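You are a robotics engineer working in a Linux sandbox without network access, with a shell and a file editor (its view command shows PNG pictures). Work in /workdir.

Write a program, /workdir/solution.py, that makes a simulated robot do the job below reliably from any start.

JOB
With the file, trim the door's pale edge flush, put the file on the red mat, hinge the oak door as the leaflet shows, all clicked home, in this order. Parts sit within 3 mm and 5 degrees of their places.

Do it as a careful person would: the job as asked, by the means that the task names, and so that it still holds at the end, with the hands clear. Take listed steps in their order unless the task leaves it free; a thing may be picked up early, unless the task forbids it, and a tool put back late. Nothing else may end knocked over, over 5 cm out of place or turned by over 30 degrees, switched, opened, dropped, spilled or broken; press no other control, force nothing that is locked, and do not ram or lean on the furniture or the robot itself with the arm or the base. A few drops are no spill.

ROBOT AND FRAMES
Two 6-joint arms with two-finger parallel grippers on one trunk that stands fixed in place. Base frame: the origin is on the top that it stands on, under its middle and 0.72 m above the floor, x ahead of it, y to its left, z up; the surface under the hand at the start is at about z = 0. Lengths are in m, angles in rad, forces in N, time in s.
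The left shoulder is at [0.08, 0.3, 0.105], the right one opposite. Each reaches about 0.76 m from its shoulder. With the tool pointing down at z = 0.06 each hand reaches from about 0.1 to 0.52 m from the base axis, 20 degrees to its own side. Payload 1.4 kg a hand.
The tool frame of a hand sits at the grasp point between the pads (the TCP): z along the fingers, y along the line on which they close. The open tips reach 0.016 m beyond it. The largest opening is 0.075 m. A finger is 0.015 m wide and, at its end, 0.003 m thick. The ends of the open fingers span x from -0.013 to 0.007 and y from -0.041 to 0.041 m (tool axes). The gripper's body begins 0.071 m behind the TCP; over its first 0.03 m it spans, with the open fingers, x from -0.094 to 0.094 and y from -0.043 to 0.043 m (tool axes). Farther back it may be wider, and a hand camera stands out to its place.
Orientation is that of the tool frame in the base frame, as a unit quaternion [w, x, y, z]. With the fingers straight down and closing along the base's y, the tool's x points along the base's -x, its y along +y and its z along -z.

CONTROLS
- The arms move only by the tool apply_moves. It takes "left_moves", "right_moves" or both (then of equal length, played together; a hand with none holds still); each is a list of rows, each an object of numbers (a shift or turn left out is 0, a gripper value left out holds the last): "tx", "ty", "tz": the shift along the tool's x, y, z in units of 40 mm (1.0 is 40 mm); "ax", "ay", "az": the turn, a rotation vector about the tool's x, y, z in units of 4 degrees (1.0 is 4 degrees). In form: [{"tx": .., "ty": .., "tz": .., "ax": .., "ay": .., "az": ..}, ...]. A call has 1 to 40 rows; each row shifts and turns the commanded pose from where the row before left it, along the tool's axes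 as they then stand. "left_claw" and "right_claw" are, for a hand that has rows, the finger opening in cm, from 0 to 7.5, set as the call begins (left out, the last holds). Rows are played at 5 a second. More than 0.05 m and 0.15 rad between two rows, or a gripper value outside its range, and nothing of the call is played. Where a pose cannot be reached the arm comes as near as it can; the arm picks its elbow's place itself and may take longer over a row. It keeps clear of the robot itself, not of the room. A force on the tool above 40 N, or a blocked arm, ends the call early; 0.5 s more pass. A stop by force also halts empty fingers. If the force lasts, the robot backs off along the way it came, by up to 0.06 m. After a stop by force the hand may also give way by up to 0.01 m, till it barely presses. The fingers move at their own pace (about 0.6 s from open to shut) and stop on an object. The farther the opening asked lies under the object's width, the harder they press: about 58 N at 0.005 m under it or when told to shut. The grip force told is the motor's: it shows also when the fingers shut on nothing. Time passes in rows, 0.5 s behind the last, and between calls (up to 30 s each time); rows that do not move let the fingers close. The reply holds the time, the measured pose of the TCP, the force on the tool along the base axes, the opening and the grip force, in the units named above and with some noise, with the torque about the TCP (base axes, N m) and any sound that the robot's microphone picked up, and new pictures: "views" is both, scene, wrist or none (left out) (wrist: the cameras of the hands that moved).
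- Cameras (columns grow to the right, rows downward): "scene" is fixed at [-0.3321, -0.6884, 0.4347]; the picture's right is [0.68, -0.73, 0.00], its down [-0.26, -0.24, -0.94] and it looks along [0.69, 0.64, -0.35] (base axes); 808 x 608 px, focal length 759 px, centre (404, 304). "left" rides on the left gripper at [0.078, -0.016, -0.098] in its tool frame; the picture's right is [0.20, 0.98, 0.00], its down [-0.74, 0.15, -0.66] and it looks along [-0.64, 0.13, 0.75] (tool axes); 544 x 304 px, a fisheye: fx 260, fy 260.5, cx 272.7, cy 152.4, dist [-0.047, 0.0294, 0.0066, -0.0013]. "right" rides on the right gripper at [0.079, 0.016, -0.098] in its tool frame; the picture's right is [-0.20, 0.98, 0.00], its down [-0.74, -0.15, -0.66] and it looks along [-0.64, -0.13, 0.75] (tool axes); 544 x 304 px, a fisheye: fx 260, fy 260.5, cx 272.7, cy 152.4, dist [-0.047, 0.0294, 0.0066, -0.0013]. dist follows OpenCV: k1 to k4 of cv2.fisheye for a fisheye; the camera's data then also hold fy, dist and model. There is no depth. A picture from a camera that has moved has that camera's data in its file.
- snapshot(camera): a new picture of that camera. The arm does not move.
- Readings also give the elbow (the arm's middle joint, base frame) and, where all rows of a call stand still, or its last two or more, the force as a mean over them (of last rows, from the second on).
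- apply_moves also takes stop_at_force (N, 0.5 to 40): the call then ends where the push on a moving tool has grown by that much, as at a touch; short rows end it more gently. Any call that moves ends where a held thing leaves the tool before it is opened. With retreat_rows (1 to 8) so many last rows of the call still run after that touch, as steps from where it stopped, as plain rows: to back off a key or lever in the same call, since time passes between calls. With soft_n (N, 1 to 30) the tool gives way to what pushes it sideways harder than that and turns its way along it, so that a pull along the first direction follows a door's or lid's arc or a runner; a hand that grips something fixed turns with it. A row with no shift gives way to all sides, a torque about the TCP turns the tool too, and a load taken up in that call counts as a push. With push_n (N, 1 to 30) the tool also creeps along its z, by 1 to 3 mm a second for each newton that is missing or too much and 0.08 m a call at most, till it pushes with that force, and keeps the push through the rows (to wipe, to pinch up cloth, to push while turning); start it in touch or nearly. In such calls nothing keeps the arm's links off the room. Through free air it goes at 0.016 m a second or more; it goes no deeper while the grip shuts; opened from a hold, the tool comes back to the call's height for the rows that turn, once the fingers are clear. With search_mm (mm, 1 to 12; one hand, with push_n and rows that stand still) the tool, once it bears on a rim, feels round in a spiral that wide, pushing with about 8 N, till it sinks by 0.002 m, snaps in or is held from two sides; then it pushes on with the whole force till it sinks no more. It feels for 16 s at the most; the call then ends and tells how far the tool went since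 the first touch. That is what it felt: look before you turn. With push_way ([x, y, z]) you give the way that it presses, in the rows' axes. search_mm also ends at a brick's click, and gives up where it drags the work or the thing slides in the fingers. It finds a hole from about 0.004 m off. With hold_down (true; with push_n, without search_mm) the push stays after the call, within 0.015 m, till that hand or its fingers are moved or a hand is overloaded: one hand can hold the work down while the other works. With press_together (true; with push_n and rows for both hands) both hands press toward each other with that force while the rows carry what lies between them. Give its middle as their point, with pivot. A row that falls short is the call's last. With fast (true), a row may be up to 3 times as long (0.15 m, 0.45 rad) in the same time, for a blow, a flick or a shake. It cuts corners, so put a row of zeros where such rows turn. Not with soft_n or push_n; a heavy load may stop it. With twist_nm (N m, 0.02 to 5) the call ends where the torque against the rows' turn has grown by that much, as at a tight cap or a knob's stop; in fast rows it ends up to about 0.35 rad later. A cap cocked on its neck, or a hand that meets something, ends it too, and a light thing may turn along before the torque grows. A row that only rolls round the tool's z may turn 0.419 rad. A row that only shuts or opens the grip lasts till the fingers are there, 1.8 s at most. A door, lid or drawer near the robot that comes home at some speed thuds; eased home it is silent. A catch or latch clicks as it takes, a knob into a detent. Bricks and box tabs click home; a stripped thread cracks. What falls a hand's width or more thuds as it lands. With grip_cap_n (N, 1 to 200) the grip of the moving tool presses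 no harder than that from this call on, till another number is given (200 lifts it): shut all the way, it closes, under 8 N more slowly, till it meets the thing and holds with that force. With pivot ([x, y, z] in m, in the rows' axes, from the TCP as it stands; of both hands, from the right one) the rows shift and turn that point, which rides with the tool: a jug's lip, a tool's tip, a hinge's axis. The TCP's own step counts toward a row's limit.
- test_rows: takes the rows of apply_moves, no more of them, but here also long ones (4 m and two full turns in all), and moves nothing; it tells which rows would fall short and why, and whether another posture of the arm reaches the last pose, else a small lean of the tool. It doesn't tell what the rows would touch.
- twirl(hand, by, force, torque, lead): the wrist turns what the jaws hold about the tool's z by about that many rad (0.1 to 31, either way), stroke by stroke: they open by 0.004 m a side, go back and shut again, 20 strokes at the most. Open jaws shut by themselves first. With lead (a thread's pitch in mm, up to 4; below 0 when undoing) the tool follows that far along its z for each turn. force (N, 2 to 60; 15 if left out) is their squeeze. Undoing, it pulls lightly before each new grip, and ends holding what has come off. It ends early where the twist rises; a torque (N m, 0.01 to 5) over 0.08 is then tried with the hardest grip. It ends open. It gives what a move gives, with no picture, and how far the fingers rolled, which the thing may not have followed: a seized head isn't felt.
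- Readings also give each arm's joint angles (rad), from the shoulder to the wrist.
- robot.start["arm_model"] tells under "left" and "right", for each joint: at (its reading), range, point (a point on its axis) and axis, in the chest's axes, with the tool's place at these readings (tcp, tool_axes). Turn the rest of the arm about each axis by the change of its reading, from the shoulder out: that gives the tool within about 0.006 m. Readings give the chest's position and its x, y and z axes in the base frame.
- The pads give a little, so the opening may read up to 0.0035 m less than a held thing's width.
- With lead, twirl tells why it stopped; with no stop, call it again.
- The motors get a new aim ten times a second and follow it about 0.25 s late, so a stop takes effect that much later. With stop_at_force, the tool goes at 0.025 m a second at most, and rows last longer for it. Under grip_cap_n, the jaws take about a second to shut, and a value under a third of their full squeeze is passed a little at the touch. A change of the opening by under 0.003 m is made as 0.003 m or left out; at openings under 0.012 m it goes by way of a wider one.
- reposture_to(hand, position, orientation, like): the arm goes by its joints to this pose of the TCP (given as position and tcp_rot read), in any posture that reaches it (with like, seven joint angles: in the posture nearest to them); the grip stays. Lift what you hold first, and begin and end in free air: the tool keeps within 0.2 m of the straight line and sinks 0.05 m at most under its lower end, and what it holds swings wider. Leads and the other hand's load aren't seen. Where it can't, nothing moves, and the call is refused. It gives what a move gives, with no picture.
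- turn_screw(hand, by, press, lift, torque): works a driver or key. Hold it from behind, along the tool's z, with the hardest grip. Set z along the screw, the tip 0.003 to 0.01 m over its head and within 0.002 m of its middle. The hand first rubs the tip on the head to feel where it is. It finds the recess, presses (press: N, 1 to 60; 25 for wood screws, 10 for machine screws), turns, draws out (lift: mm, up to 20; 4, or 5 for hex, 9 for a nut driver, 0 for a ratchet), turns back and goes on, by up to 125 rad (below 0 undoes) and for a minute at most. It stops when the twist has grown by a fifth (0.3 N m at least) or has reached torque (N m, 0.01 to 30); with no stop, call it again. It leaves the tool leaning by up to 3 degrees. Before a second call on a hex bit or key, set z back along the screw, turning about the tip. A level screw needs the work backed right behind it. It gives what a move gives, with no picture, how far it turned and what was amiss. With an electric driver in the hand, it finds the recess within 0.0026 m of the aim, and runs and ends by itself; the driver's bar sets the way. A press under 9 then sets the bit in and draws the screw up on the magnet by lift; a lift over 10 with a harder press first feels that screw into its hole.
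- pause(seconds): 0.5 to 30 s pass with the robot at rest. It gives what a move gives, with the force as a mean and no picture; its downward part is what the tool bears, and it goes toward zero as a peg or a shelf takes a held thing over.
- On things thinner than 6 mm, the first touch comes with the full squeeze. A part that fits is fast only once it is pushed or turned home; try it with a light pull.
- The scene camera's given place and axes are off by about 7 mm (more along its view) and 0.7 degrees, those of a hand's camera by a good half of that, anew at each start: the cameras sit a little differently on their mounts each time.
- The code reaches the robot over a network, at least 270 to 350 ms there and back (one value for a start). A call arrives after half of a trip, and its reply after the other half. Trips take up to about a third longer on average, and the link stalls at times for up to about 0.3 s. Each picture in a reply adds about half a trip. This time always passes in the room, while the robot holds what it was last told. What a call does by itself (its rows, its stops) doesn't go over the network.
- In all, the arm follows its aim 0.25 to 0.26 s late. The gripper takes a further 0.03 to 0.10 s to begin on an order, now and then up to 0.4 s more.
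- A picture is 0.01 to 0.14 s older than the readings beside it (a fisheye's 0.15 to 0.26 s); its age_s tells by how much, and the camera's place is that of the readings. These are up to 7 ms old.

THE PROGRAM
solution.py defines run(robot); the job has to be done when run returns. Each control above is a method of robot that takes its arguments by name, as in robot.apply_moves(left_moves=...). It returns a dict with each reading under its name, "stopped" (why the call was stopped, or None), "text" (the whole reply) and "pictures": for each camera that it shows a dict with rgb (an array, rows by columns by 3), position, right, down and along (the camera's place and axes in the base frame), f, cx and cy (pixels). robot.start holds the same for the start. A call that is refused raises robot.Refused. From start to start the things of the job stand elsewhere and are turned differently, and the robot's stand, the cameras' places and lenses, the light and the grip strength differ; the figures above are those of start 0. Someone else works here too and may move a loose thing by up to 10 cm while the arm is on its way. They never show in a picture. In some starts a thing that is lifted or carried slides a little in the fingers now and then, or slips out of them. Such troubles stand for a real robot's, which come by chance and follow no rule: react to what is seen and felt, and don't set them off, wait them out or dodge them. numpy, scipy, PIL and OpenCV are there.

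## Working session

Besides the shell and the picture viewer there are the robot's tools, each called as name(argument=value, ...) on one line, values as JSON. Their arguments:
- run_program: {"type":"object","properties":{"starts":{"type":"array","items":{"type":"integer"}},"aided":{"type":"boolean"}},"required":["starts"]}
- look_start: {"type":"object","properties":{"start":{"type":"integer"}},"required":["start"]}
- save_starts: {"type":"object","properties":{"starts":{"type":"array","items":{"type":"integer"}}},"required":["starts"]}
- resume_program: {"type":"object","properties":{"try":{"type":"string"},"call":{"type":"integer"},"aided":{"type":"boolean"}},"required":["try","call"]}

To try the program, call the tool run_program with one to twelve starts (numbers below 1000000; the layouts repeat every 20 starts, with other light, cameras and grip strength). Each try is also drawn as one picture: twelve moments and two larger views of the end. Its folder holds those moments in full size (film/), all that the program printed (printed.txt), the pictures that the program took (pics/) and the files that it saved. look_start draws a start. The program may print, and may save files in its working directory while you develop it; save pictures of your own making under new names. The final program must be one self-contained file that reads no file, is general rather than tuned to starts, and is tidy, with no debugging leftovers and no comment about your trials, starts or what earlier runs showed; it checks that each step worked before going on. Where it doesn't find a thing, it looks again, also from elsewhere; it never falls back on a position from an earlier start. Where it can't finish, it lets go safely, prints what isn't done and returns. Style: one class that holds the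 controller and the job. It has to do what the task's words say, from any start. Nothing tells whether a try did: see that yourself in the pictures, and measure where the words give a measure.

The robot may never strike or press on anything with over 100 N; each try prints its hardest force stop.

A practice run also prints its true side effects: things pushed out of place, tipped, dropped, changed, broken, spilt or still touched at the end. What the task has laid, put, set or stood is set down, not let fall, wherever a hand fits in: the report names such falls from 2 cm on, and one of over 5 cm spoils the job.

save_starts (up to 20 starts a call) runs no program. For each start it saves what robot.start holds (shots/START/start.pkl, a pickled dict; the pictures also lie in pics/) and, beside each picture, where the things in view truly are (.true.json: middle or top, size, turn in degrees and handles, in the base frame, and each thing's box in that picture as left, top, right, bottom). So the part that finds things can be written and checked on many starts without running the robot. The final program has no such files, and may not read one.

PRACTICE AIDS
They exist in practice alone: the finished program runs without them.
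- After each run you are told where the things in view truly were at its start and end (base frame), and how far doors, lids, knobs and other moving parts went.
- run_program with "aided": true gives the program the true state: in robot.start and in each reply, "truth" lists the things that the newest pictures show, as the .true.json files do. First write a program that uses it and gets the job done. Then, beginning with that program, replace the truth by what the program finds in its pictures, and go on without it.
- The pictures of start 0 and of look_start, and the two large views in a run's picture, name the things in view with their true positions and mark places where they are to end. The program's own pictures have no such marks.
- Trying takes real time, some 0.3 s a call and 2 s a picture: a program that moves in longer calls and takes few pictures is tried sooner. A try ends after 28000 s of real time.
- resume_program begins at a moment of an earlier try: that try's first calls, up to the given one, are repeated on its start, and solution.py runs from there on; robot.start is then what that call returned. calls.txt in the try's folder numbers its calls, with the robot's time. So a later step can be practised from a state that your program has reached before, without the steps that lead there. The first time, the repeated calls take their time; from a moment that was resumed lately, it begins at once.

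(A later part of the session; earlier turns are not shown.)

View /workdir/pics/a.png

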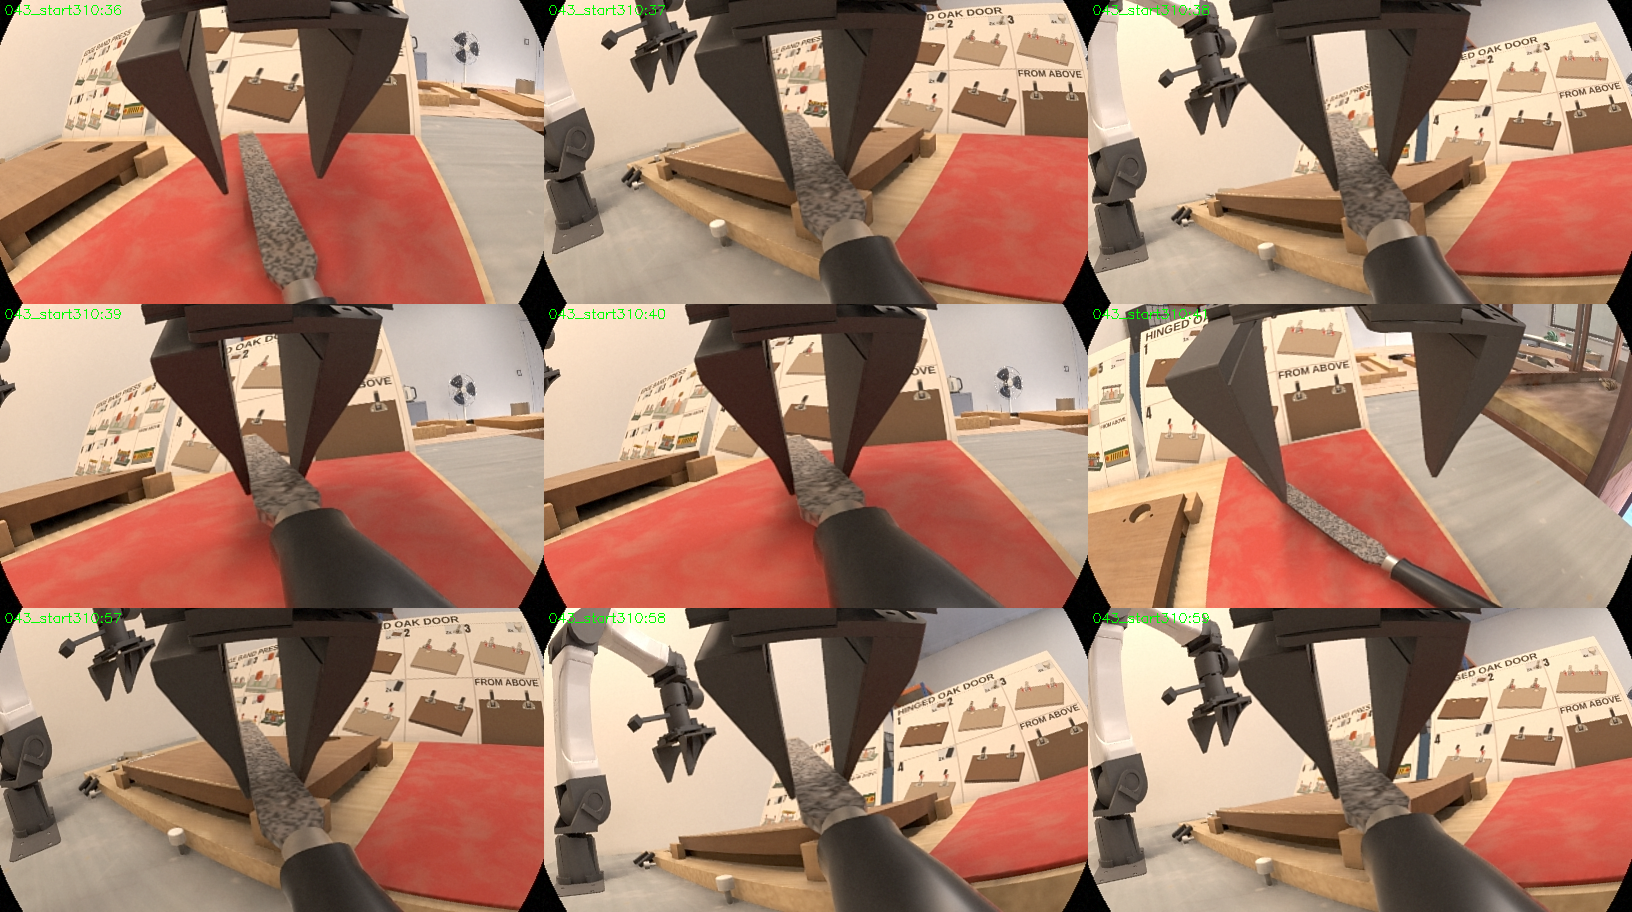

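```bash
cd /workdir; for s in 301 306 311 302; do echo == $s; grep -n -A14 "shut miss" runs/043_start$s/trace.txt | head -34 | cut -c1-160; done; grep -n "FILE_GRIP\|PINCH" dev/src/*.py | cut -c1-200
```

```text
== 301
12:44  shut miss [1.1, 0.1, 1.3, 0.1, -0.7, -0.1] w 0.0226
13-45    stretch [-0.15 -0.1 ] 2.5 2.511
14-46    creep -1.0
15-48    stroked [1.6, -3.0, -0.6, -0.9, -0.6, -0.3] pull 2.6
16-49    stroked [2.1, 3.3, -0.8, 0.0, -0.8, -0.2] pull 2.3
17-50    stroked [-0.9, -3.0, -0.9, -1.0, -0.8, -0.2] pull 2.6
18-51    stroked [1.8, -0.4, -0.8, -0.2, -0.9, 0.2] pull 2.3
19-52    stroked [-1.0, -7.3, -0.8, -1.9, -0.2, -0.1] pull 2.3
20-53    stroked [-1.2, -1.7, -1.1, -0.8, -0.1, -0.4] pull 1.6
21-54    stroked [0.7, 0.6, -0.9, -0.2, -0.6, 0.1] pull 1.5
22-55    stretch [-0.1  -0.04] 22.5 1.703
23-56    creep -1.0
24-58    stroked [0.2, -4.1, -1.1, -1.1, -0.2, 0.1] pull 2.6
25-59    stroked [1.4, -0.9, -0.8, -0.6, -0.5, -0.3] pull 2.2
26-60    stroked [0.7, -1.4, -0.9, -0.6, -0.5, 0.1] pull 2.1
--
76:128  shut miss [1.2, -0.4, 2.3, -0.4, -0.8, -0.1] w 0.0155
77-130 v48  in hand [-0.3, -0.9, 0.5] share 0.22 agree 0.97 [26, -85, 64] t1 h-0 err [-1.9, -0.8, 0.7] t2 y-90.0
78-131 v49  in hand [0.1, -0.1, 0.0] share 0.15 agree 0.94 [27, -85, 70] t0 h0 err [-1.9, -0.4, 0.7] t1 y-90.0
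79-133    rub goal [2.0, 0.6] at [0.5, 0.7, -10.2] true [2, 1, -11] slack 0.0 lead [0.0, 0.0]
80-134    back [-1.46 -0.8  -0.88]
81-135 v50  in hand [0.7, -0.9, 0.6] share 0.23 agree 0.96 [26, -85, 51] t1 h0 err [-2.4, -1.0, 0.9] t0 y-90.0
82-135 v50   shake drift [-0.6, -0.3, -0.1] seen [-1.2, -0.1, 0.9, -0.2, 1.0, 0.2] agree 0.96 err [-2.4, -1.0, 0.9] t0 y-90.0
83-138 PLAN hinge [-119, 334, 18] t0 h0 c 2.8 left g15/0.4 y0 p-4 s0 -> [28, 85, 50] t0 h0 y-0 p-4 s0 final
84-139 v51 hover hinge [-120, 334, 18] t0 h1 share 0.18 err [-1.0, -0.3, 0.6] t0 y-90.0 moved [-1.3, 0.1, 0.0, -0.0, 0.0, 0.5]
85:141  shut miss [-0.1, 0.1, -0.1, 0.0, 0.3, 0.2] w 0.0156
86-143 v52  in hand [1.0, -1.1, 2.4] share 0.29 agree 0.86 [27, 83, 74] t2 h-0 err [-1.9, -1.1, 1.3] t0 y-91.0
87-145    rub goal [2.0, 0.6] at [1.1, 0.3, -8.4] true [1, 0, -10] slack 0.0 lead [0.0, 0.0]
88-146    back [-1.87 -0.62 -0.59]
89-147 v53  in hand [-0.1, -0.2, 0.3] share 0.32 agree 0.86 [27, 85, 51] t0 h-0 err [-1.6, -0.8, 0.8] t1 y-90.0
90-147 v53   shake drift [0.2, 0.2, 0.9] seen [-0.4, 0.2, 1.3, -0.2, 0.0, -0.0] agree 0.86 err [-1.6, -0.8, 0.8] t1 y-90.0
91-150 PLAN pin [0, 255, 18] t0 h-16 c 1.1 left g13/0.4 y-16 p20 s-0 -> [18, -109, 53] t0 h-60 y-60 p20 s0 final
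92-151 v54 hover pin [0, 254, 18] t0 h-16 share 0.27 err [-0.1, -0.7, -0.3] t0 y-90.0 moved [-0.2, -0.3, 0.0, 0.0, 0.0, 0.0]
93:154  shut miss [0.7, 0.6, -0.6, -0.2, -0.0, 0.2] w 0.0111
== 306
14:41  shut miss [-0.3, -0.2, 0.4, -0.1, 0.2, 0.3] w 0.0226
15-42    stretch [-0.15 -0.1 ] 22.5 1.38
16-43    creep 0.0
17-45    stroked [3.6, -2.3, 0.0, -0.9, -0.8, -0.6] pull 2.6
18-46    stroked [1.2, -1.3, -0.1, -0.9, -1.1, -0.3] pull 2.4
19-47    stroked [0.2, -0.6, -0.4, -0.8, -0.8, -0.1] pull 2.2
20-48    stroked [1.0, 0.1, -0.1, -0.8, -0.8, -0.1] pull 2.2
21-49    stroked [0.5, -2.1, -0.5, -1.2, -0.7, -0.6] pull 2.2
22-50    stroked [-0.4, -0.5, -0.4, -0.8, -0.6, -0.3] pull 2.0
23-51    stroked [-1.8, -1.3, -0.6, -0.9, -0.5, -0.4] pull 1.9
24-52    stretch [-0.1  -0.04] 27.5 1.248
25-53    creep 0.0
26-55    stroked [2.9, -2.3, 0.0, -0.8, -0.6, -0.6] pull 2.6
27-56    stroked [1.6, -0.5, 0.1, -0.7, -0.8, -0.5] pull 2.4
28-57    stroked [-0.2, -0.7, 0.1, -0.5, -0.7, -0.4] pull 2.3
--
81:135  shut miss [0.5, -0.1, -1.3, 0.1, 0.4, 0.0] w 0.0156
82-137 v60  in hand [-0.3, -1.2, -0.1] share 0.24 agree 0.94 [26, -84, 66] t1 h-0 err [-1.9, -0.1, 1.1] t1 y-90.0
83-139    rub goal [2.0, 0.6] at [0.6, 0.7, -10.6] true [2, 0, -11] slack 0.0 lead [0.0, 0.0]
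84-140    back [-0.56 -1.18 -0.42]
85-141 v61  in hand [-0.4, 0.5, 0.1] share 0.23 agree 0.97 [28, -85, 50] t0 h-0 err [-1.2, -0.0, 0.5] t1 y-90.0
86-141 v61   shake drift [-0.2, 0.1, -0.3] seen [0.1, -0.0, 0.1, 0.1, 0.1, -0.0] agree 0.97 err [-1.2, -0.0, 0.5] t1 y-90.0
87-144 PLAN hinge [-119, 334, 18] t0 h0 c 0.4 left g15/0.0 y0 p8 s0 -> [28, 85, 50] t0 h0 y-0 p8 s0 final
88-145 v62 hover hinge [-120, 335, 18] t0 h0 share 0.23 err [-0.3, -0.5, 0.3] t0 y-90.0 moved [-0.2, 0.0, 0.0, 0.0, -0.0, -0.0]
89:148  shut miss [0.1, -0.2, -0.2, -0.0, 0.0, -0.1] w 0.0156
90-150 v63  in hand [-1.4, -0.4, 0.6] share 0.25 agree 0.89 [28, 84, 73] t0 h-0 err [-0.8, -0.6, 0.6] t0 y-90.0
91-152    rub goal [2.0, 0.6] at [1.2, 0.2, -7.5] true [2, 0, -8] slack 0.0 lead [0.0, 0.0]
92-153    back [-1.26 -0.31 -3.04]
93-154 v64  in hand [0.9, -1.2, 0.2] share 0.26 agree 0.88 [27, 85, 51] t1 h0 err [-2.1, -0.1, 1.4] t0 y-90.0
94-154 v64   shake drift [-0.4, -0.5, -0.0] seen [-0.9, -0.1, 1.1, -0.1, 0.5, 0.1] agree 0.88 err [-2.1, -0.1, 1.4] t0 y-90.0
95-157 PLAN pin [0, 210, 18] t0 h-10 c 1.0 left g13/0.4 y-10 p20 s0 -> [18, -109, 53] t0 h-60 y-60 p20 s0 final
96-158 v65 hover pin [0, 209, 18] t0 h-10 share 0.23 err [0.1, -0.5, -0.4] t0 y-90.0 moved [-0.4, -0.2, 0.0, 0.0, 0.0, 0.0]
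97:161  shut miss [-0.4, -0.1, -0.6, -0.1, 0.1, 0.1] w 0.0114
98-163    yaw -0.085 1.0 0.267
== 311
12:42  shut miss [0.7, -0.1, -0.2, -0.1, -0.0, 0.1] w 0.0224
13-43    stretch [-0.15 -0.1 ] -17.5 4.434
14-44    creep 30.0
15-45    creep 24.0
16-46    creep 24.0
17-47    creep 25.0
18-54 v40 examine file [-2, -303, 29] t2 h29 share 0.94 err [-70.6, -36.2, 2.9] t1 y30.0
19-55 v41 hover file [-3, -305, 29] t2 h32 share 0.22 err [-68.6, -41.1, 2.9] t1 y30.0 moved [-0.1, -1.3, 0.0, 0.0, 0.0, 3.0]
20:59  shut miss [0.7, -0.3, 0.3, 0.1, -0.2, -0.1] w 0.0224
21-60    stretch [-0.15 -0.1 ] -17.5 3.865
22-61    creep 0.0
23-63    stroked [0.9, -6.3, 0.5, -2.3, -0.4, -0.6] pull 2.6
24-64    stroked [1.5, -3.1, -0.0, -1.0, -0.4, -0.0] pull 2.0
25-65    stroked [-0.8, -4.8, -0.2, -1.5, 0.2, -0.7] pull 1.7
26-66    stroked [-0.2, -2.8, -0.4, -1.0, -0.0, -0.2] pull 1.5
27-67    stroked [-1.7, -3.0, -0.4, -1.1, -0.3, -0.4] pull 1.5
28-68    stroked [-1.1, -1.7, -0.3, -1.1, -0.3, 0.3] pull 1.5
29-69    stroked [0.3, -2.1, -0.5, -0.6, -0.0, -0.2] pull 1.5
30-70    stroked [0.6, -3.3, -0.2, -1.1, -0.2, -0.1] pull 1.5
31-71    stroked [-0.6, -5.3, -0.1, -1.3, -0.4, -0.4] pull 1.5
32-72    stroked [-0.1, -3.6, -0.1, -1.0, -0.3, -0.2] pull 1.5
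33-73    stretch [-0.1  -0.04] 2.5 2.032
34-74    creep -1.0
--
87:143  shut miss [1.0, 1.1, 1.4, -0.0, -0.3, -0.2] w 0.0152
88-145 v55  in hand [0.6, 0.0, 1.3] share 0.17 agree 0.90 [23, -88, 67] t2 h0 err [-0.4, 0.4, -0.1] t1 y-90.0
89-147    rub goal [2.0, 0.6] at [0.2, -1.0, -8.4] true [0, -1, -10] slack 0.0 lead [0.0, 0.0]
90-148    back [-0.59  0.33 -1.78]
91-149 v56  in hand [0.3, -0.4, -1.7] share 0.20 agree 0.89 [27, -85, 50] t1 h-0 err [-0.5, 0.3, 0.3] t0 y-90.0
92-149 v56   shake drift [-0.2, 0.2, 0.8] seen [-0.1, 0.4, 0.3, 0.1, -1.2, -0.0] agree 0.89 err [-0.5, 0.3, 0.3] t0 y-90.0
93-152 PLAN hinge [-119, 334, 18] t0 h0 c 0.7 left g15/0.0 y0 p16 s0 -> [28, 85, 50] t0 h0 y-0 p16 s0 final
94-154 v57 hover hinge [-120, 335, 18] t0 h0 share 0.28 err [-0.7, -0.4, 0.6] t0 y-90.0 moved [-1.0, 0.1, 0.0, 0.0, 0.0, 0.0]
95:159  shut miss [1.2, 0.1, 0.6, 0.2, -0.2, 0.1] w 0.0152
96-161 v58  in hand [-1.3, -0.5, 0.1] share 0.24 agree 0.94 [29, 86, 74] t0 h-0 err [-1.0, 0.7, -0.0] t0 y-90.0
== 302
12:44  shut miss [0.8, -0.4, 0.6, -0.0, -0.2, -0.0] w 0.0225
13-45    stretch [-0.15 -0.1 ] 47.5 1.308
14-46    creep -8.0
15-47    creep -8.0
16-49    stroked [8.8, 5.3, 5.4, 0.7, -1.9, -0.3] pull 2.6
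17-50    stroked [4.8, 4.2, 5.2, 0.8, -2.1, -0.7] pull 3.1
18-51    stroked [-0.4, 2.9, 4.2, 0.1, -2.1, -0.4] pull 3.6
19-52    stroked [-6.2, -5.2, -0.2, -1.5, -0.7, -0.1] pull 3.8
20-53    stroked [-2.1, -3.6, 0.3, -1.2, -0.7, -0.2] pull 3.3
21-54    stroked [-1.9, -1.3, 0.5, -0.6, -0.4, 0.0] pull 3.0
22-55    stroked [0.6, -1.6, 1.0, -0.8, -0.4, -0.1] pull 2.8
23-56    stretch [-0.1  -0.04] 17.5 1.483
24-57    creep -20.0
25-58    creep -20.0
26-59    creep -23.0
--
31:74  shut miss [1.6, 0.4, 0.8, -0.2, -0.4, 0.5] w 0.0225
32-75    stretch [-0.1  -0.04] 47.5 1.29
33-76    creep -1.0
34-78    stroked [2.5, 0.2, 0.5, -0.1, -0.4, -0.5] pull 2.6
35-79    stroked [1.7, -1.4, -0.2, -0.8, -0.7, -0.4] pull 2.6
36-80    stroked [1.3, -1.2, -0.2, -0.7, -0.8, -0.5] pull 2.5
37-81    stroked [-0.0, 0.0, -0.4, -0.8, -0.7, -0.3] pull 2.4
38-82    stroked [0.0, -0.2, -0.3, -0.7, -0.9, -0.4] pull 2.4
39-83    stroked [-0.3, -0.1, -0.4, -0.8, -0.8, -0.2] pull 2.3
40-84    stroked [0.2, 1.4, -0.2, -0.4, -0.8, -0.3] pull 2.3
41-85    stretch [-0.06  0.01] 47.5 1.342
42-86    creep -1.0
43-88    stroked [2.2, -0.8, -0.3, -0.5, -0.6, -0.5] pull 2.6
44-89    stroked [1.5, -1.8, -0.3, -1.0, -0.7, -0.5] pull 2.5
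45-90    stroked [-0.2, -0.3, -0.5, -0.7, -0.9, -0.3] pull 2.3
--
86:148  shut miss [-0.0, -0.2, -0.9, -0.2, 0.1, -0.3] w 0.0155
87-150 v57  in hand [-0.6, -1.8, 2.4] share 0.24 agree 0.96 [25, -87, 72] t2 h-0 err [-1.1, -0.9, 0.6] t1 y-90.0
dev/src/00_head.py:57:FILE_GRIP, FILE_BALANCE = -0.045, -0.035
dev/src/00_head.py:78:TIP, PINCH = np.array([0.006, 0.0, 0.016]), np.array([0.0, 0.0, 0.011])
dev/src/30_shapes.py:124:                  ((0.025, FILE_GRIP, 0.0055, 0), (0.025, FILE_GRIP, 0.0012, 1), (0.025, -0.02, 0.0012, 1.2),
dev/src/30_shapes.py:211:    return np.stack(np.broadcast_arrays(FILE_GRIP + ahead, -0.0125 * np.sign(yaw), -0.003), -1)
dev/src/45_moves.py:37:    def torques(self, hand, joints, spot=PINCH, forces=0):
dev/src/60_parts.py:39:        pinched, whole = shifted(part.taken, -PINCH), shape.table[..., 6].sum(-1).mean()
dev/src/60_parts.py:42:            return 0.006 * whole * length(twist_between(pose(PINCH), tried @ inverse(pinched)) / spreads) ** 2
dev/src/60_parts.py:45:        best, _ = fit_shape(shape, [window], nudged(pose(PINCH), twists) @ pinched, cost, self.random, freedom)
dev/src/70_handling.py:124:            part.creep, part.in_hand, _ = best_turn(part.shape, close, PINCH, EY, part.taken, np.arange(-30, 30.1, 1))
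dev/src/80_job.py:113:        handle = self.shapes["file"].outline[self.shapes["file"].outline[:, 0] < FILE_GRIP - 0.02]
```

```bash
cd /workdir; cat dev/t111.py; python dev/t111.py 043_start310 42 58 file | cut -c1-260; python dev/t111.py 043_start301 42 48 file | cut -c1-260;  python dev/t111.py 043_start311 40 50 file | cut -c1-260
```

```text
from util import *
import sys
C=calls('/workdir/runs/'+sys.argv[1]); a,b=int(sys.argv[2]),int(sys.argv[3])
for n,name,k,o in C:
    if a<=n<=b:
        h='left' if 'left_moves' in k else 'right'
        P=[(np.round(np.array(t['centre'])*1e3).astype(int).tolist(),t['tilt'],t['yaw']) for t in o.get('truth') or [] if t['name'].endswith(sys.argv[4]) and t['centre'][2]<.04]
        print(n,h,len(k.get(h+'_moves',[])),k.get(h+'_claw'),np.round(np.array(o[h+'_position'])*1e3,1),o[h+'_force'],o[h+'_grip_width'],o[h+'_gripper_force'],o[h+'_joint angles'],P)
        for l in o['text'].split('\n'):
            if 'short' in l or 'heard' in l: print('    ',l[:250])
42 right 4 None [ 346.6 -187.2   34.4] [0.6, -0.2, 0.1] 0.0448 0.1 [0.339, -0.051, 0.0, 2.272, 0.452, 1.452, -0.194] [([369, -175, 28], 1, 30.0)]
43 right 1 None [ 348.8 -188.8   33.1] [1.1, -0.1, 1.9] 0.0448 0.1 [0.335, -0.049, 0.0, 2.278, 0.438, 1.457, -0.201] [([369, -175, 28], 1, 30.0)]
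44 right 1 None [ 349.1 -188.9   33. ] [-0.8, 0.7, 2.1] 0.0448 0.1 [0.333, -0.049, 0.0, 2.278, 0.435, 1.456, -0.201] [([369, -175, 28], 1, 30.0)]
45 right 1 None [ 349. -189.   33.] [-2.6, -0.1, 4.7] 0.0448 0.1 [0.332, -0.049, 0.0, 2.278, 0.436, 1.452, -0.201] [([369, -175, 28], 1, 30.0)]
46 right 5 0.0 [ 349.6 -189.8   33. ] [-1.1, -0.8, 2.9] 0.022 56.9 [0.33, -0.049, 0.0, 2.278, 0.435, 1.456, -0.201] [([369, -175, 28], 1, 30.0)]
47 right 7 None [ 352.9 -188.5   56.3] [-0.1, 0.4, -2.8] 0.022 56.0 [0.328, -0.08, 0.0, 2.215, 0.517, 1.452, -0.201] []
48 right 16 None [203.5 -35.1  73.2] [-0.6, -0.3, -2.3] 0.022 57.7 [1.124, -0.22, 0.0, 2.292, 0.494, 1.717, 0.222] []
49 right 4 None [201.5 -33.7  71.6] [0.6, 1.5, -2.4] 0.022 56.8 [1.183, -0.38, 0.0, 2.519, 0.213, 1.815, 0.232] []
50 right 17 None [ 331.6 -200.9   46.5] [0.0, 0.0, 1.2] 0.0224 57.0 [0.272, -0.337, 0.0, 2.548, 0.218, 1.382, -0.197] []
51 right 3 None [ 327.  -202.3   39.3] [-1.0, 0.2, -1.5] 0.0224 57.0 [0.283, -0.307, 0.0, 2.534, 0.253, 1.396, -0.215] [([347, -188, 38], 2, 29.0)]
52 right 3 None [ 328.3 -201.8   33.3] [-0.1, -0.7, 1.6] 0.0224 57.1 [0.286, -0.291, 0.0, 2.55, 0.22, 1.405, -0.209] [([348, -188, 31], 1, 29.0)]
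53 right 4 None [ 326.5 -202.6   30.6] [0.3, -0.1, 4.6] 0.0224 57.2 [0.284, -0.29, 0.0, 2.557, 0.218, 1.403, -0.215] [([347, -188, 28], 2, 30.0)]
54 right 3 None [ 326.6 -202.3   31. ] [0.0, 0.6, 1.6] 0.0224 57.3 [0.286, -0.29, 0.0, 2.557, 0.216, 1.403, -0.215] [([347, -188, 29], 2, 30.0)]
55 right 5 4.9 [ 327.  -202.3   31.1] [1.0, 0.5, -0.4] 0.0494 0.0 [0.288, -0.29, 0.0, 2.559, 0.215, 1.405, -0.215] [([347, -188, 28], 1, 30.0)]
56 right 6 None [ 326.6 -202.7   60.9] [-1.0, -0.9, 0.0] 0.0494 0.0 [0.286, -0.346, 0.0, 2.466, 0.363, 1.405, -0.216] [([347, -188, 28], 1, 30.0)]
57 right 17 7.5 [ 261.7 -207.1  148.7] [-0.8, -0.1, 0.2] 0.0749 0.1 [0.443, -0.223, 0.0, 1.911, 1.255, 1.714, 0.504] [([347, -188, 28], 1, 30.0)]
58 right 18 7.5 [ 257.8 -235.6  149.6] [0.2, -0.3, 0.5] 0.0749 0.0 [0.298, -0.288, 0.0, 1.957, 1.258, 1.429, -0.473] [([347, -188, 28], 1, 30.0)]
42 right 1 None [ 276.3 -349.9   37.7] [-0.7, 1.7, 2.3] 0.0449 0.0 [-0.319, -0.257, 0.0, 2.393, 0.754, 1.269, -0.756] [([319, -325, 28], 1, 30.0)]
43 right 1 None [ 276.6 -348.9   37.6] [0.4, 0.5, 2.2] 0.0449 0.0 [-0.316, -0.262, 0.0, 2.396, 0.75, 1.269, -0.756] [([319, -325, 28], 1, 30.0)]
44 right 5 0.0 [ 276.5 -349.    37.7] [-0.2, -0.4, 3.3] 0.0226 58.0 [-0.316, -0.269, 0.0, 2.403, 0.744, 1.271, -0.754] [([319, -325, 28], 1, 30.0)]
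45 right 6 None [ 278.7 -349.3   60.8] [1.0, -0.4, -2.4] 0.0226 58.7 [-0.312, -0.298, 0.0, 2.332, 0.834, 1.272, -0.75] []
46 right 38 None [ 153.9 -166.3   77.3] [0.1, -0.5, -2.3] 0.0226 58.3 [1.143, -0.588, 0.0, 2.428, 1.073, 1.977, 1.087] []
47 right 3 None [ 150.9 -166.    61.3] [-0.5, 0.3, -1.7] 0.0226 58.0 [1.147, -0.578, 0.0, 2.482, 1.019, 1.965, 1.091] []
48 right 11 None [ 151.6 -168.2   60.9] [0.1, 0.7, 2.5] 0.0226 58.0 [1.15, -0.571, 0.0, 2.48, 1.028, 1.977, 1.1] []
40 right 4 None [ 325.5 -395.3   37.5] [-0.1, 0.0, 0.0] 0.045 0.0 [-0.382, 0.066, 0.0, 2.093, 0.833, 1.312, -0.848] [([369, -375, 28], 1, 30.0)]
41 right 1 None [ 326.2 -396.    35.7] [-0.2, 0.1, 0.0] 0.045 0.0 [-0.384, 0.072, 0.0, 2.094, 0.827, 1.312, -0.85] [([369, -375, 28], 1, 30.0)]
42 right 5 0.0 [ 327.1 -396.    35.5] [-0.2, 0.5, 2.2] 0.0224 56.9 [-0.382, 0.073, 0.0, 2.094, 0.822, 1.312, -0.85] [([370, -376, 28], 1, 30.0)]
43 right 6 None [ 329.1 -395.9   58.5] [0.1, -0.2, -3.3] 0.0224 57.1 [-0.379, 0.049, 0.0, 2.025, 0.913, 1.311, -0.848] []
44 right 30 None [ 204.2 -213.7   71.2] [-0.2, -0.6, -2.3] 0.0224 56.6 [0.641, -0.483, 0.0, 2.388, 1.051, 1.878, 0.918] []
45 right 7 None [ 205.5 -213.7   71.5] [0.4, -0.1, 0.2] 0.0224 56.8 [1.201, -0.557, 0.0, 2.557, 1.098, 2.48, 1.466] []
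46 right 3 None [ 204.1 -215.7   68. ] [0.5, 0.3, -3.4] 0.0224 57.1 [1.084, -0.588, 0.0, 2.541, 1.056, 2.36, 1.328] []
47 right 38 None [ 330.5 -395.9   49.4] [0.1, 0.2, 1.4] 0.0226 57.0 [-0.6, -0.108, 0.0, 2.306, 0.606, 0.906, -0.983] []
48 right 3 None [ 330.1 -394.6   38.9] [1.0, 0.5, 2.0] 0.0224 56.8 [-0.604, -0.096, 0.0, 2.346, 0.55, 0.894, -0.991] [([372, -374, 38], 4, 30.0)]
49 right 4 None [ 326.3 -395.2   34. ] [0.9, 0.4, 3.2] 0.0224 57.5 [-0.606, -0.093, 0.0, 2.36, 0.546, 0.908, -0.993] [([369, -375, 31], 4, 30.0)]
50 right 3 None [ 326.4 -395.1   34. ] [1.0, -0.4, -0.4] 0.0224 57.1 [-0.604, -0.094, 0.0, 2.36, 0.545, 0.909, -0.993] [([368, -375, 30], 4, 30.0)]
```

```bash
cd /workdir; grep -n "examine file\|hover file\|creep" runs/043_start301/trace.txt runs/043_start311/trace.txt runs/043_start302/trace.txt| cut -c1-120 | head -40;  sed -n 100,135p dev/src/30_shapes.py; sed -n 200,225p dev/src/30_shapes.py
```

```text
runs/043_start301/trace.txt:1:14 v11 examine file [-3, -303, 29] t2 h29 share 0.95 err [-70.7, -36.0, 2.9] t1 y30.0
runs/043_start301/trace.txt:11:39 v34 hover file [-1, -307, 29] t2 h29 share 0.22 err [-69.2, -40.1, 2.9] t1 y30.0 moved
runs/043_start301/trace.txt:14:46    creep -1.0
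runs/043_start301/trace.txt:23:56    creep -1.0
runs/043_start301/trace.txt:32:66    creep -1.0
runs/043_start301/trace.txt:41:76    creep -1.0
runs/043_start301/trace.txt:50:86    creep -2.0
runs/043_start301/trace.txt:59:96    creep -2.0
runs/043_start301/trace.txt:70:109    creep -3.0
runs/043_start301/trace.txt:72:121 v46 examine file [-2, -301, 29] t2 h30 share 0.96 err [-70.4, -36.3, 2.9] t1 y30.0
runs/043_start301/trace.txt:165:307 v91 examine file [-1, -301, 29] t2 h29 share 0.96 err [-69.9, -36.0, 2.9] t1 y30.0
runs/043_start311/trace.txt:1:14 v11 examine file [-2, -303, 29] t2 h29 share 0.95 err [-70.0, -35.7, 2.9] t1 y30.0
runs/043_start311/trace.txt:11:39 v34 hover file [-2, -308, 29] t2 h29 share 0.21 err [-70.0, -40.2, 2.9] t1 y30.0 moved
runs/043_start311/trace.txt:14:44    creep 30.0
runs/043_start311/trace.txt:15:45    creep 24.0
runs/043_start311/trace.txt:16:46    creep 24.0
runs/043_start311/trace.txt:17:47    creep 25.0
runs/043_start311/trace.txt:18:54 v40 examine file [-2, -303, 29] t2 h29 share 0.94 err [-70.6, -36.2, 2.9] t1 y30.0
runs/043_start311/trace.txt:19:55 v41 hover file [-3, -305, 29] t2 h32 share 0.22 err [-68.6, -41.1, 2.9] t1 y30.0 moved
runs/043_start311/trace.txt:22:61    creep 0.0
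runs/043_start311/trace.txt:34:74    creep -1.0
runs/043_start311/trace.txt:43:84    creep -1.0
runs/043_start311/trace.txt:52:94    creep -1.0
runs/043_start311/trace.txt:61:104    creep -1.0
runs/043_start311/trace.txt:70:114    creep -1.0
runs/043_start311/trace.txt:81:127    creep -1.0
runs/043_start311/trace.txt:83:137 v53 examine file [-2, -300, 29] t2 h29 share 0.94 err [-68.9, -35.4, 2.9] t1 y30.0
runs/043_start311/trace.txt:179:332 v99 examine file [-3, -302, 29] t2 h29 share 0.95 err [-70.3, -35.8, 2.9] t1 y30.0
runs/043_start302/trace.txt:1:14 v11 examine file [5, -300, 29] t2 h30 share 0.73 err [-62.8, -34.1, 2.9] t1 y30.0
runs/043_start302/trace.txt:11:39 v34 hover file [-1, -306, 29] t2 h29 share 0.22 err [-69.0, -39.8, 2.9] t1 y30.0 moved
runs/043_start302/trace.txt:14:46    creep -8.0
runs/043_start302/trace.txt:15:47    creep -8.0
runs/043_start302/trace.txt:24:57    creep -20.0
runs/043_start302/trace.txt:25:58    creep -20.0
runs/043_start302/trace.txt:26:59    creep -23.0
runs/043_start302/trace.txt:27:60    creep -27.0
runs/043_start302/trace.txt:28:61    creep -30.0
runs/043_start302/trace.txt:29:68 v43 examine file [2, -303, 29] t2 h30 share 0.65 err [-69.9, -38.2, 2.9] t1 y30.0
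runs/043_start302/trace.txt:30:69 v44 hover file [3, -306, 29] t2 h29 share 0.21 err [-69.7, -40.3, 2.9] t1 y30.0 moved 
runs/043_start302/trace.txt:33:76    creep -1.0
             prism(rectangle(SLOT_X - 0.0102, SLOT_X + 0.0105, 0.003), ARM_TOP - 0.0002, ARM_TOP),
             prism(circle(0.0035, 0.0635, 12), ARM_TOP - 0.0002, ARM_TOP)]
    hinge += [prism(circle(HOLE_RADIUS, HOLE_X - CUP_X, 12) + (0, y), 0.0026, FLANGE_TOP, -1) for y in (-HOLE_Y, HOLE_Y)]
    hinge_grips = [(closing, 0.015, (x, 0, 0.016), (0.005, 0), cost)
                   for closing in (EY, -EY) for x, cost in ((0.017, 0), (0.024, 0.4), (0.034, 1.5))]
    pin = [prism(circle(0.0065), 0, 0.0095, 1), prism(circle(0.0022, count=12), -0.0117, 0, 1)]
    pin_grips = [(EY, 0.013, (0, 0, 0.0055), reach, cost)
                 for reach, cost in (((0.0035, 0), 0), ((0.0016, 0), 0.4), ((0.0012, 0.002), 3.2))]
    pin_grips += [(closing, 0.022, (0, 0, -0.001), (0.004, 0), ROUGH) for closing in (EZ, -EZ)]
    pin_grips += [(turn_about(EX, askew) @ EY, 0.015, (0, 0, 0.005), (0.0016, 0), 3.5 + abs(askew) / 25)
                  for askew in (-50.0, -32.0, -16.0, 16.0, 32.0, 50.0)]
    cover = [prism(rectangle(-0.0182, 0.0182, 0.0079), 0, 0.0073, -1),
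             prism(rectangle(-0.01, 0.01, 0.0025), -0.0061, 0, -1)]
    cover_grips = [(closing, width, (0, 0, z), (depth, 0), cost + more)
                   for closing, width, cost in ((EY, 0.016, 0), (EX, 0.037, ROUGH))
                   for z, depth, more in ((0.0042, 0.0024, 0), (0.0053, 0.0013, 0.5))]
    cover_grips += [(EX, 0.037, (0, y, 0.0045), (0.0015, 0.0035), 3.5) for y in (-0.004, 0, 0.004)]
    cover_grips += [(closing, 0.0135, (0, 0, 0.0006), (0.002, 0), 3.5) for closing in (EZ, -EZ)]
    along_x = np.array([EY, EZ, EX])
    blade = [(0.1885, 0.0118), (-0.06, 0.0118), (-0.0746, 0.005), (-0.0746, -0.005), (-0.06, -0.0118), (0.1885, -0.0118)]
    file = [prism(blade, -0.0027, 0.0027), prism(circle(0.0073, count=12), -0.086, -0.0746, 1, along_x),
            prism(circle(0.0105, count=12), -0.14, -0.086, -1, along_x),
            prism(circle(0.011, count=12), -0.1885, -0.14, -1, along_x)]
    file_grips = [(closing, width, (x, 0, 0), (depth, 0), cost) for closing in (EY, -EY) for width, x, depth, cost in
                  ((0.025, FILE_GRIP, 0.0055, 0), (0.025, FILE_GRIP, 0.0012, 1), (0.025, -0.02, 0.0012, 1.2),
                   (0.022, -0.1, 0.006, 1.5))]
    return {"file": make_shape("file", file, 100, {0: 2}, 1, file_grips, (-0.078 * EX, 0.028)),
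            "hinge": make_shape("hinge", hinge, 160, {0: 2}, 1, hinge_grips),
            "pin": make_shape("pin", pin, 50, {0: 2, 90: 2, 180: 2}, 24, pin_grips),
            "cover": make_shape("cover", cover, 64, {0: 2, 41: 5, 90: 2, 180: 2}, 2, cover_grips)}


def make_gripper():
    """Points on the outside of the shut gripper, the side (1, -1 or 0) to which each one opens, and the room it needs."""
    levels = np.array([16, 13, 10, 6, 1, -5, -13, -22, -32, -43, -57, -72]) / 1000
    z, share, outer, side = combinations(levels, (0, 0.5, 1), (0, 1), (1, -1))
    tops = height_under(floor, apply(pose(spots, turns), np.outer(along, EX))) + np.where(along < -0.086, 0.0108, 0.0027)
    back, front = along[along < FILE_BALANCE, None], along[along > FILE_BALANCE]
    slopes = (tops[:, None, len(back):] - tops[:, :len(back), None]) / (front - back)
    heights = (tops[:, :len(back), None] + slopes * (FILE_BALANCE - back)).reshape(len(tops), -1)
    slopes = slopes.reshape(len(tops), -1)[np.arange(len(tops)), heights.argmax(1)]
    return pose(np.c_[spots[:, :2], heights.max(1) - slopes * FILE_BALANCE], turns @ turn_about(EY, -np.degrees(np.arctan(slopes))))


def filing_contact(yaw):
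    """The point of the blade, just beyond the fingers, that bears on the door's edge."""
    ahead = 0.006 + 0.0045 / np.cos(np.radians(yaw))
    return np.stack(np.broadcast_arrays(FILE_GRIP + ahead, -0.0125 * np.sign(yaw), -0.003), -1)


def filing_pose(y, yaw):
    """The file with its tip a little raised, on the edge at y or as near to that as it can go without running off.

    At the door's corner it keeps farther back, so that the fingers do not catch on that.
    """
    y = np.sign(yaw) * np.minimum(np.sign(yaw) * y, DOOR_HALF[1] - 0.022)
    edge = np.stack(np.broadcast_arrays(EDGE_X - 0.003 * (np.sign(yaw) * y < -0.12), y, DOOR_TOP), -1)
    tilt = np.minimum(3.5, 5 * np.cos(np.radians(yaw)))
    return pose(edge, turn_about(EZ, yaw) @ turn_about(EY, -tilt)) @ pose(-filing_contact(yaw))


# ---------------------------------------------------------------------- fitting shapes to pictures
```

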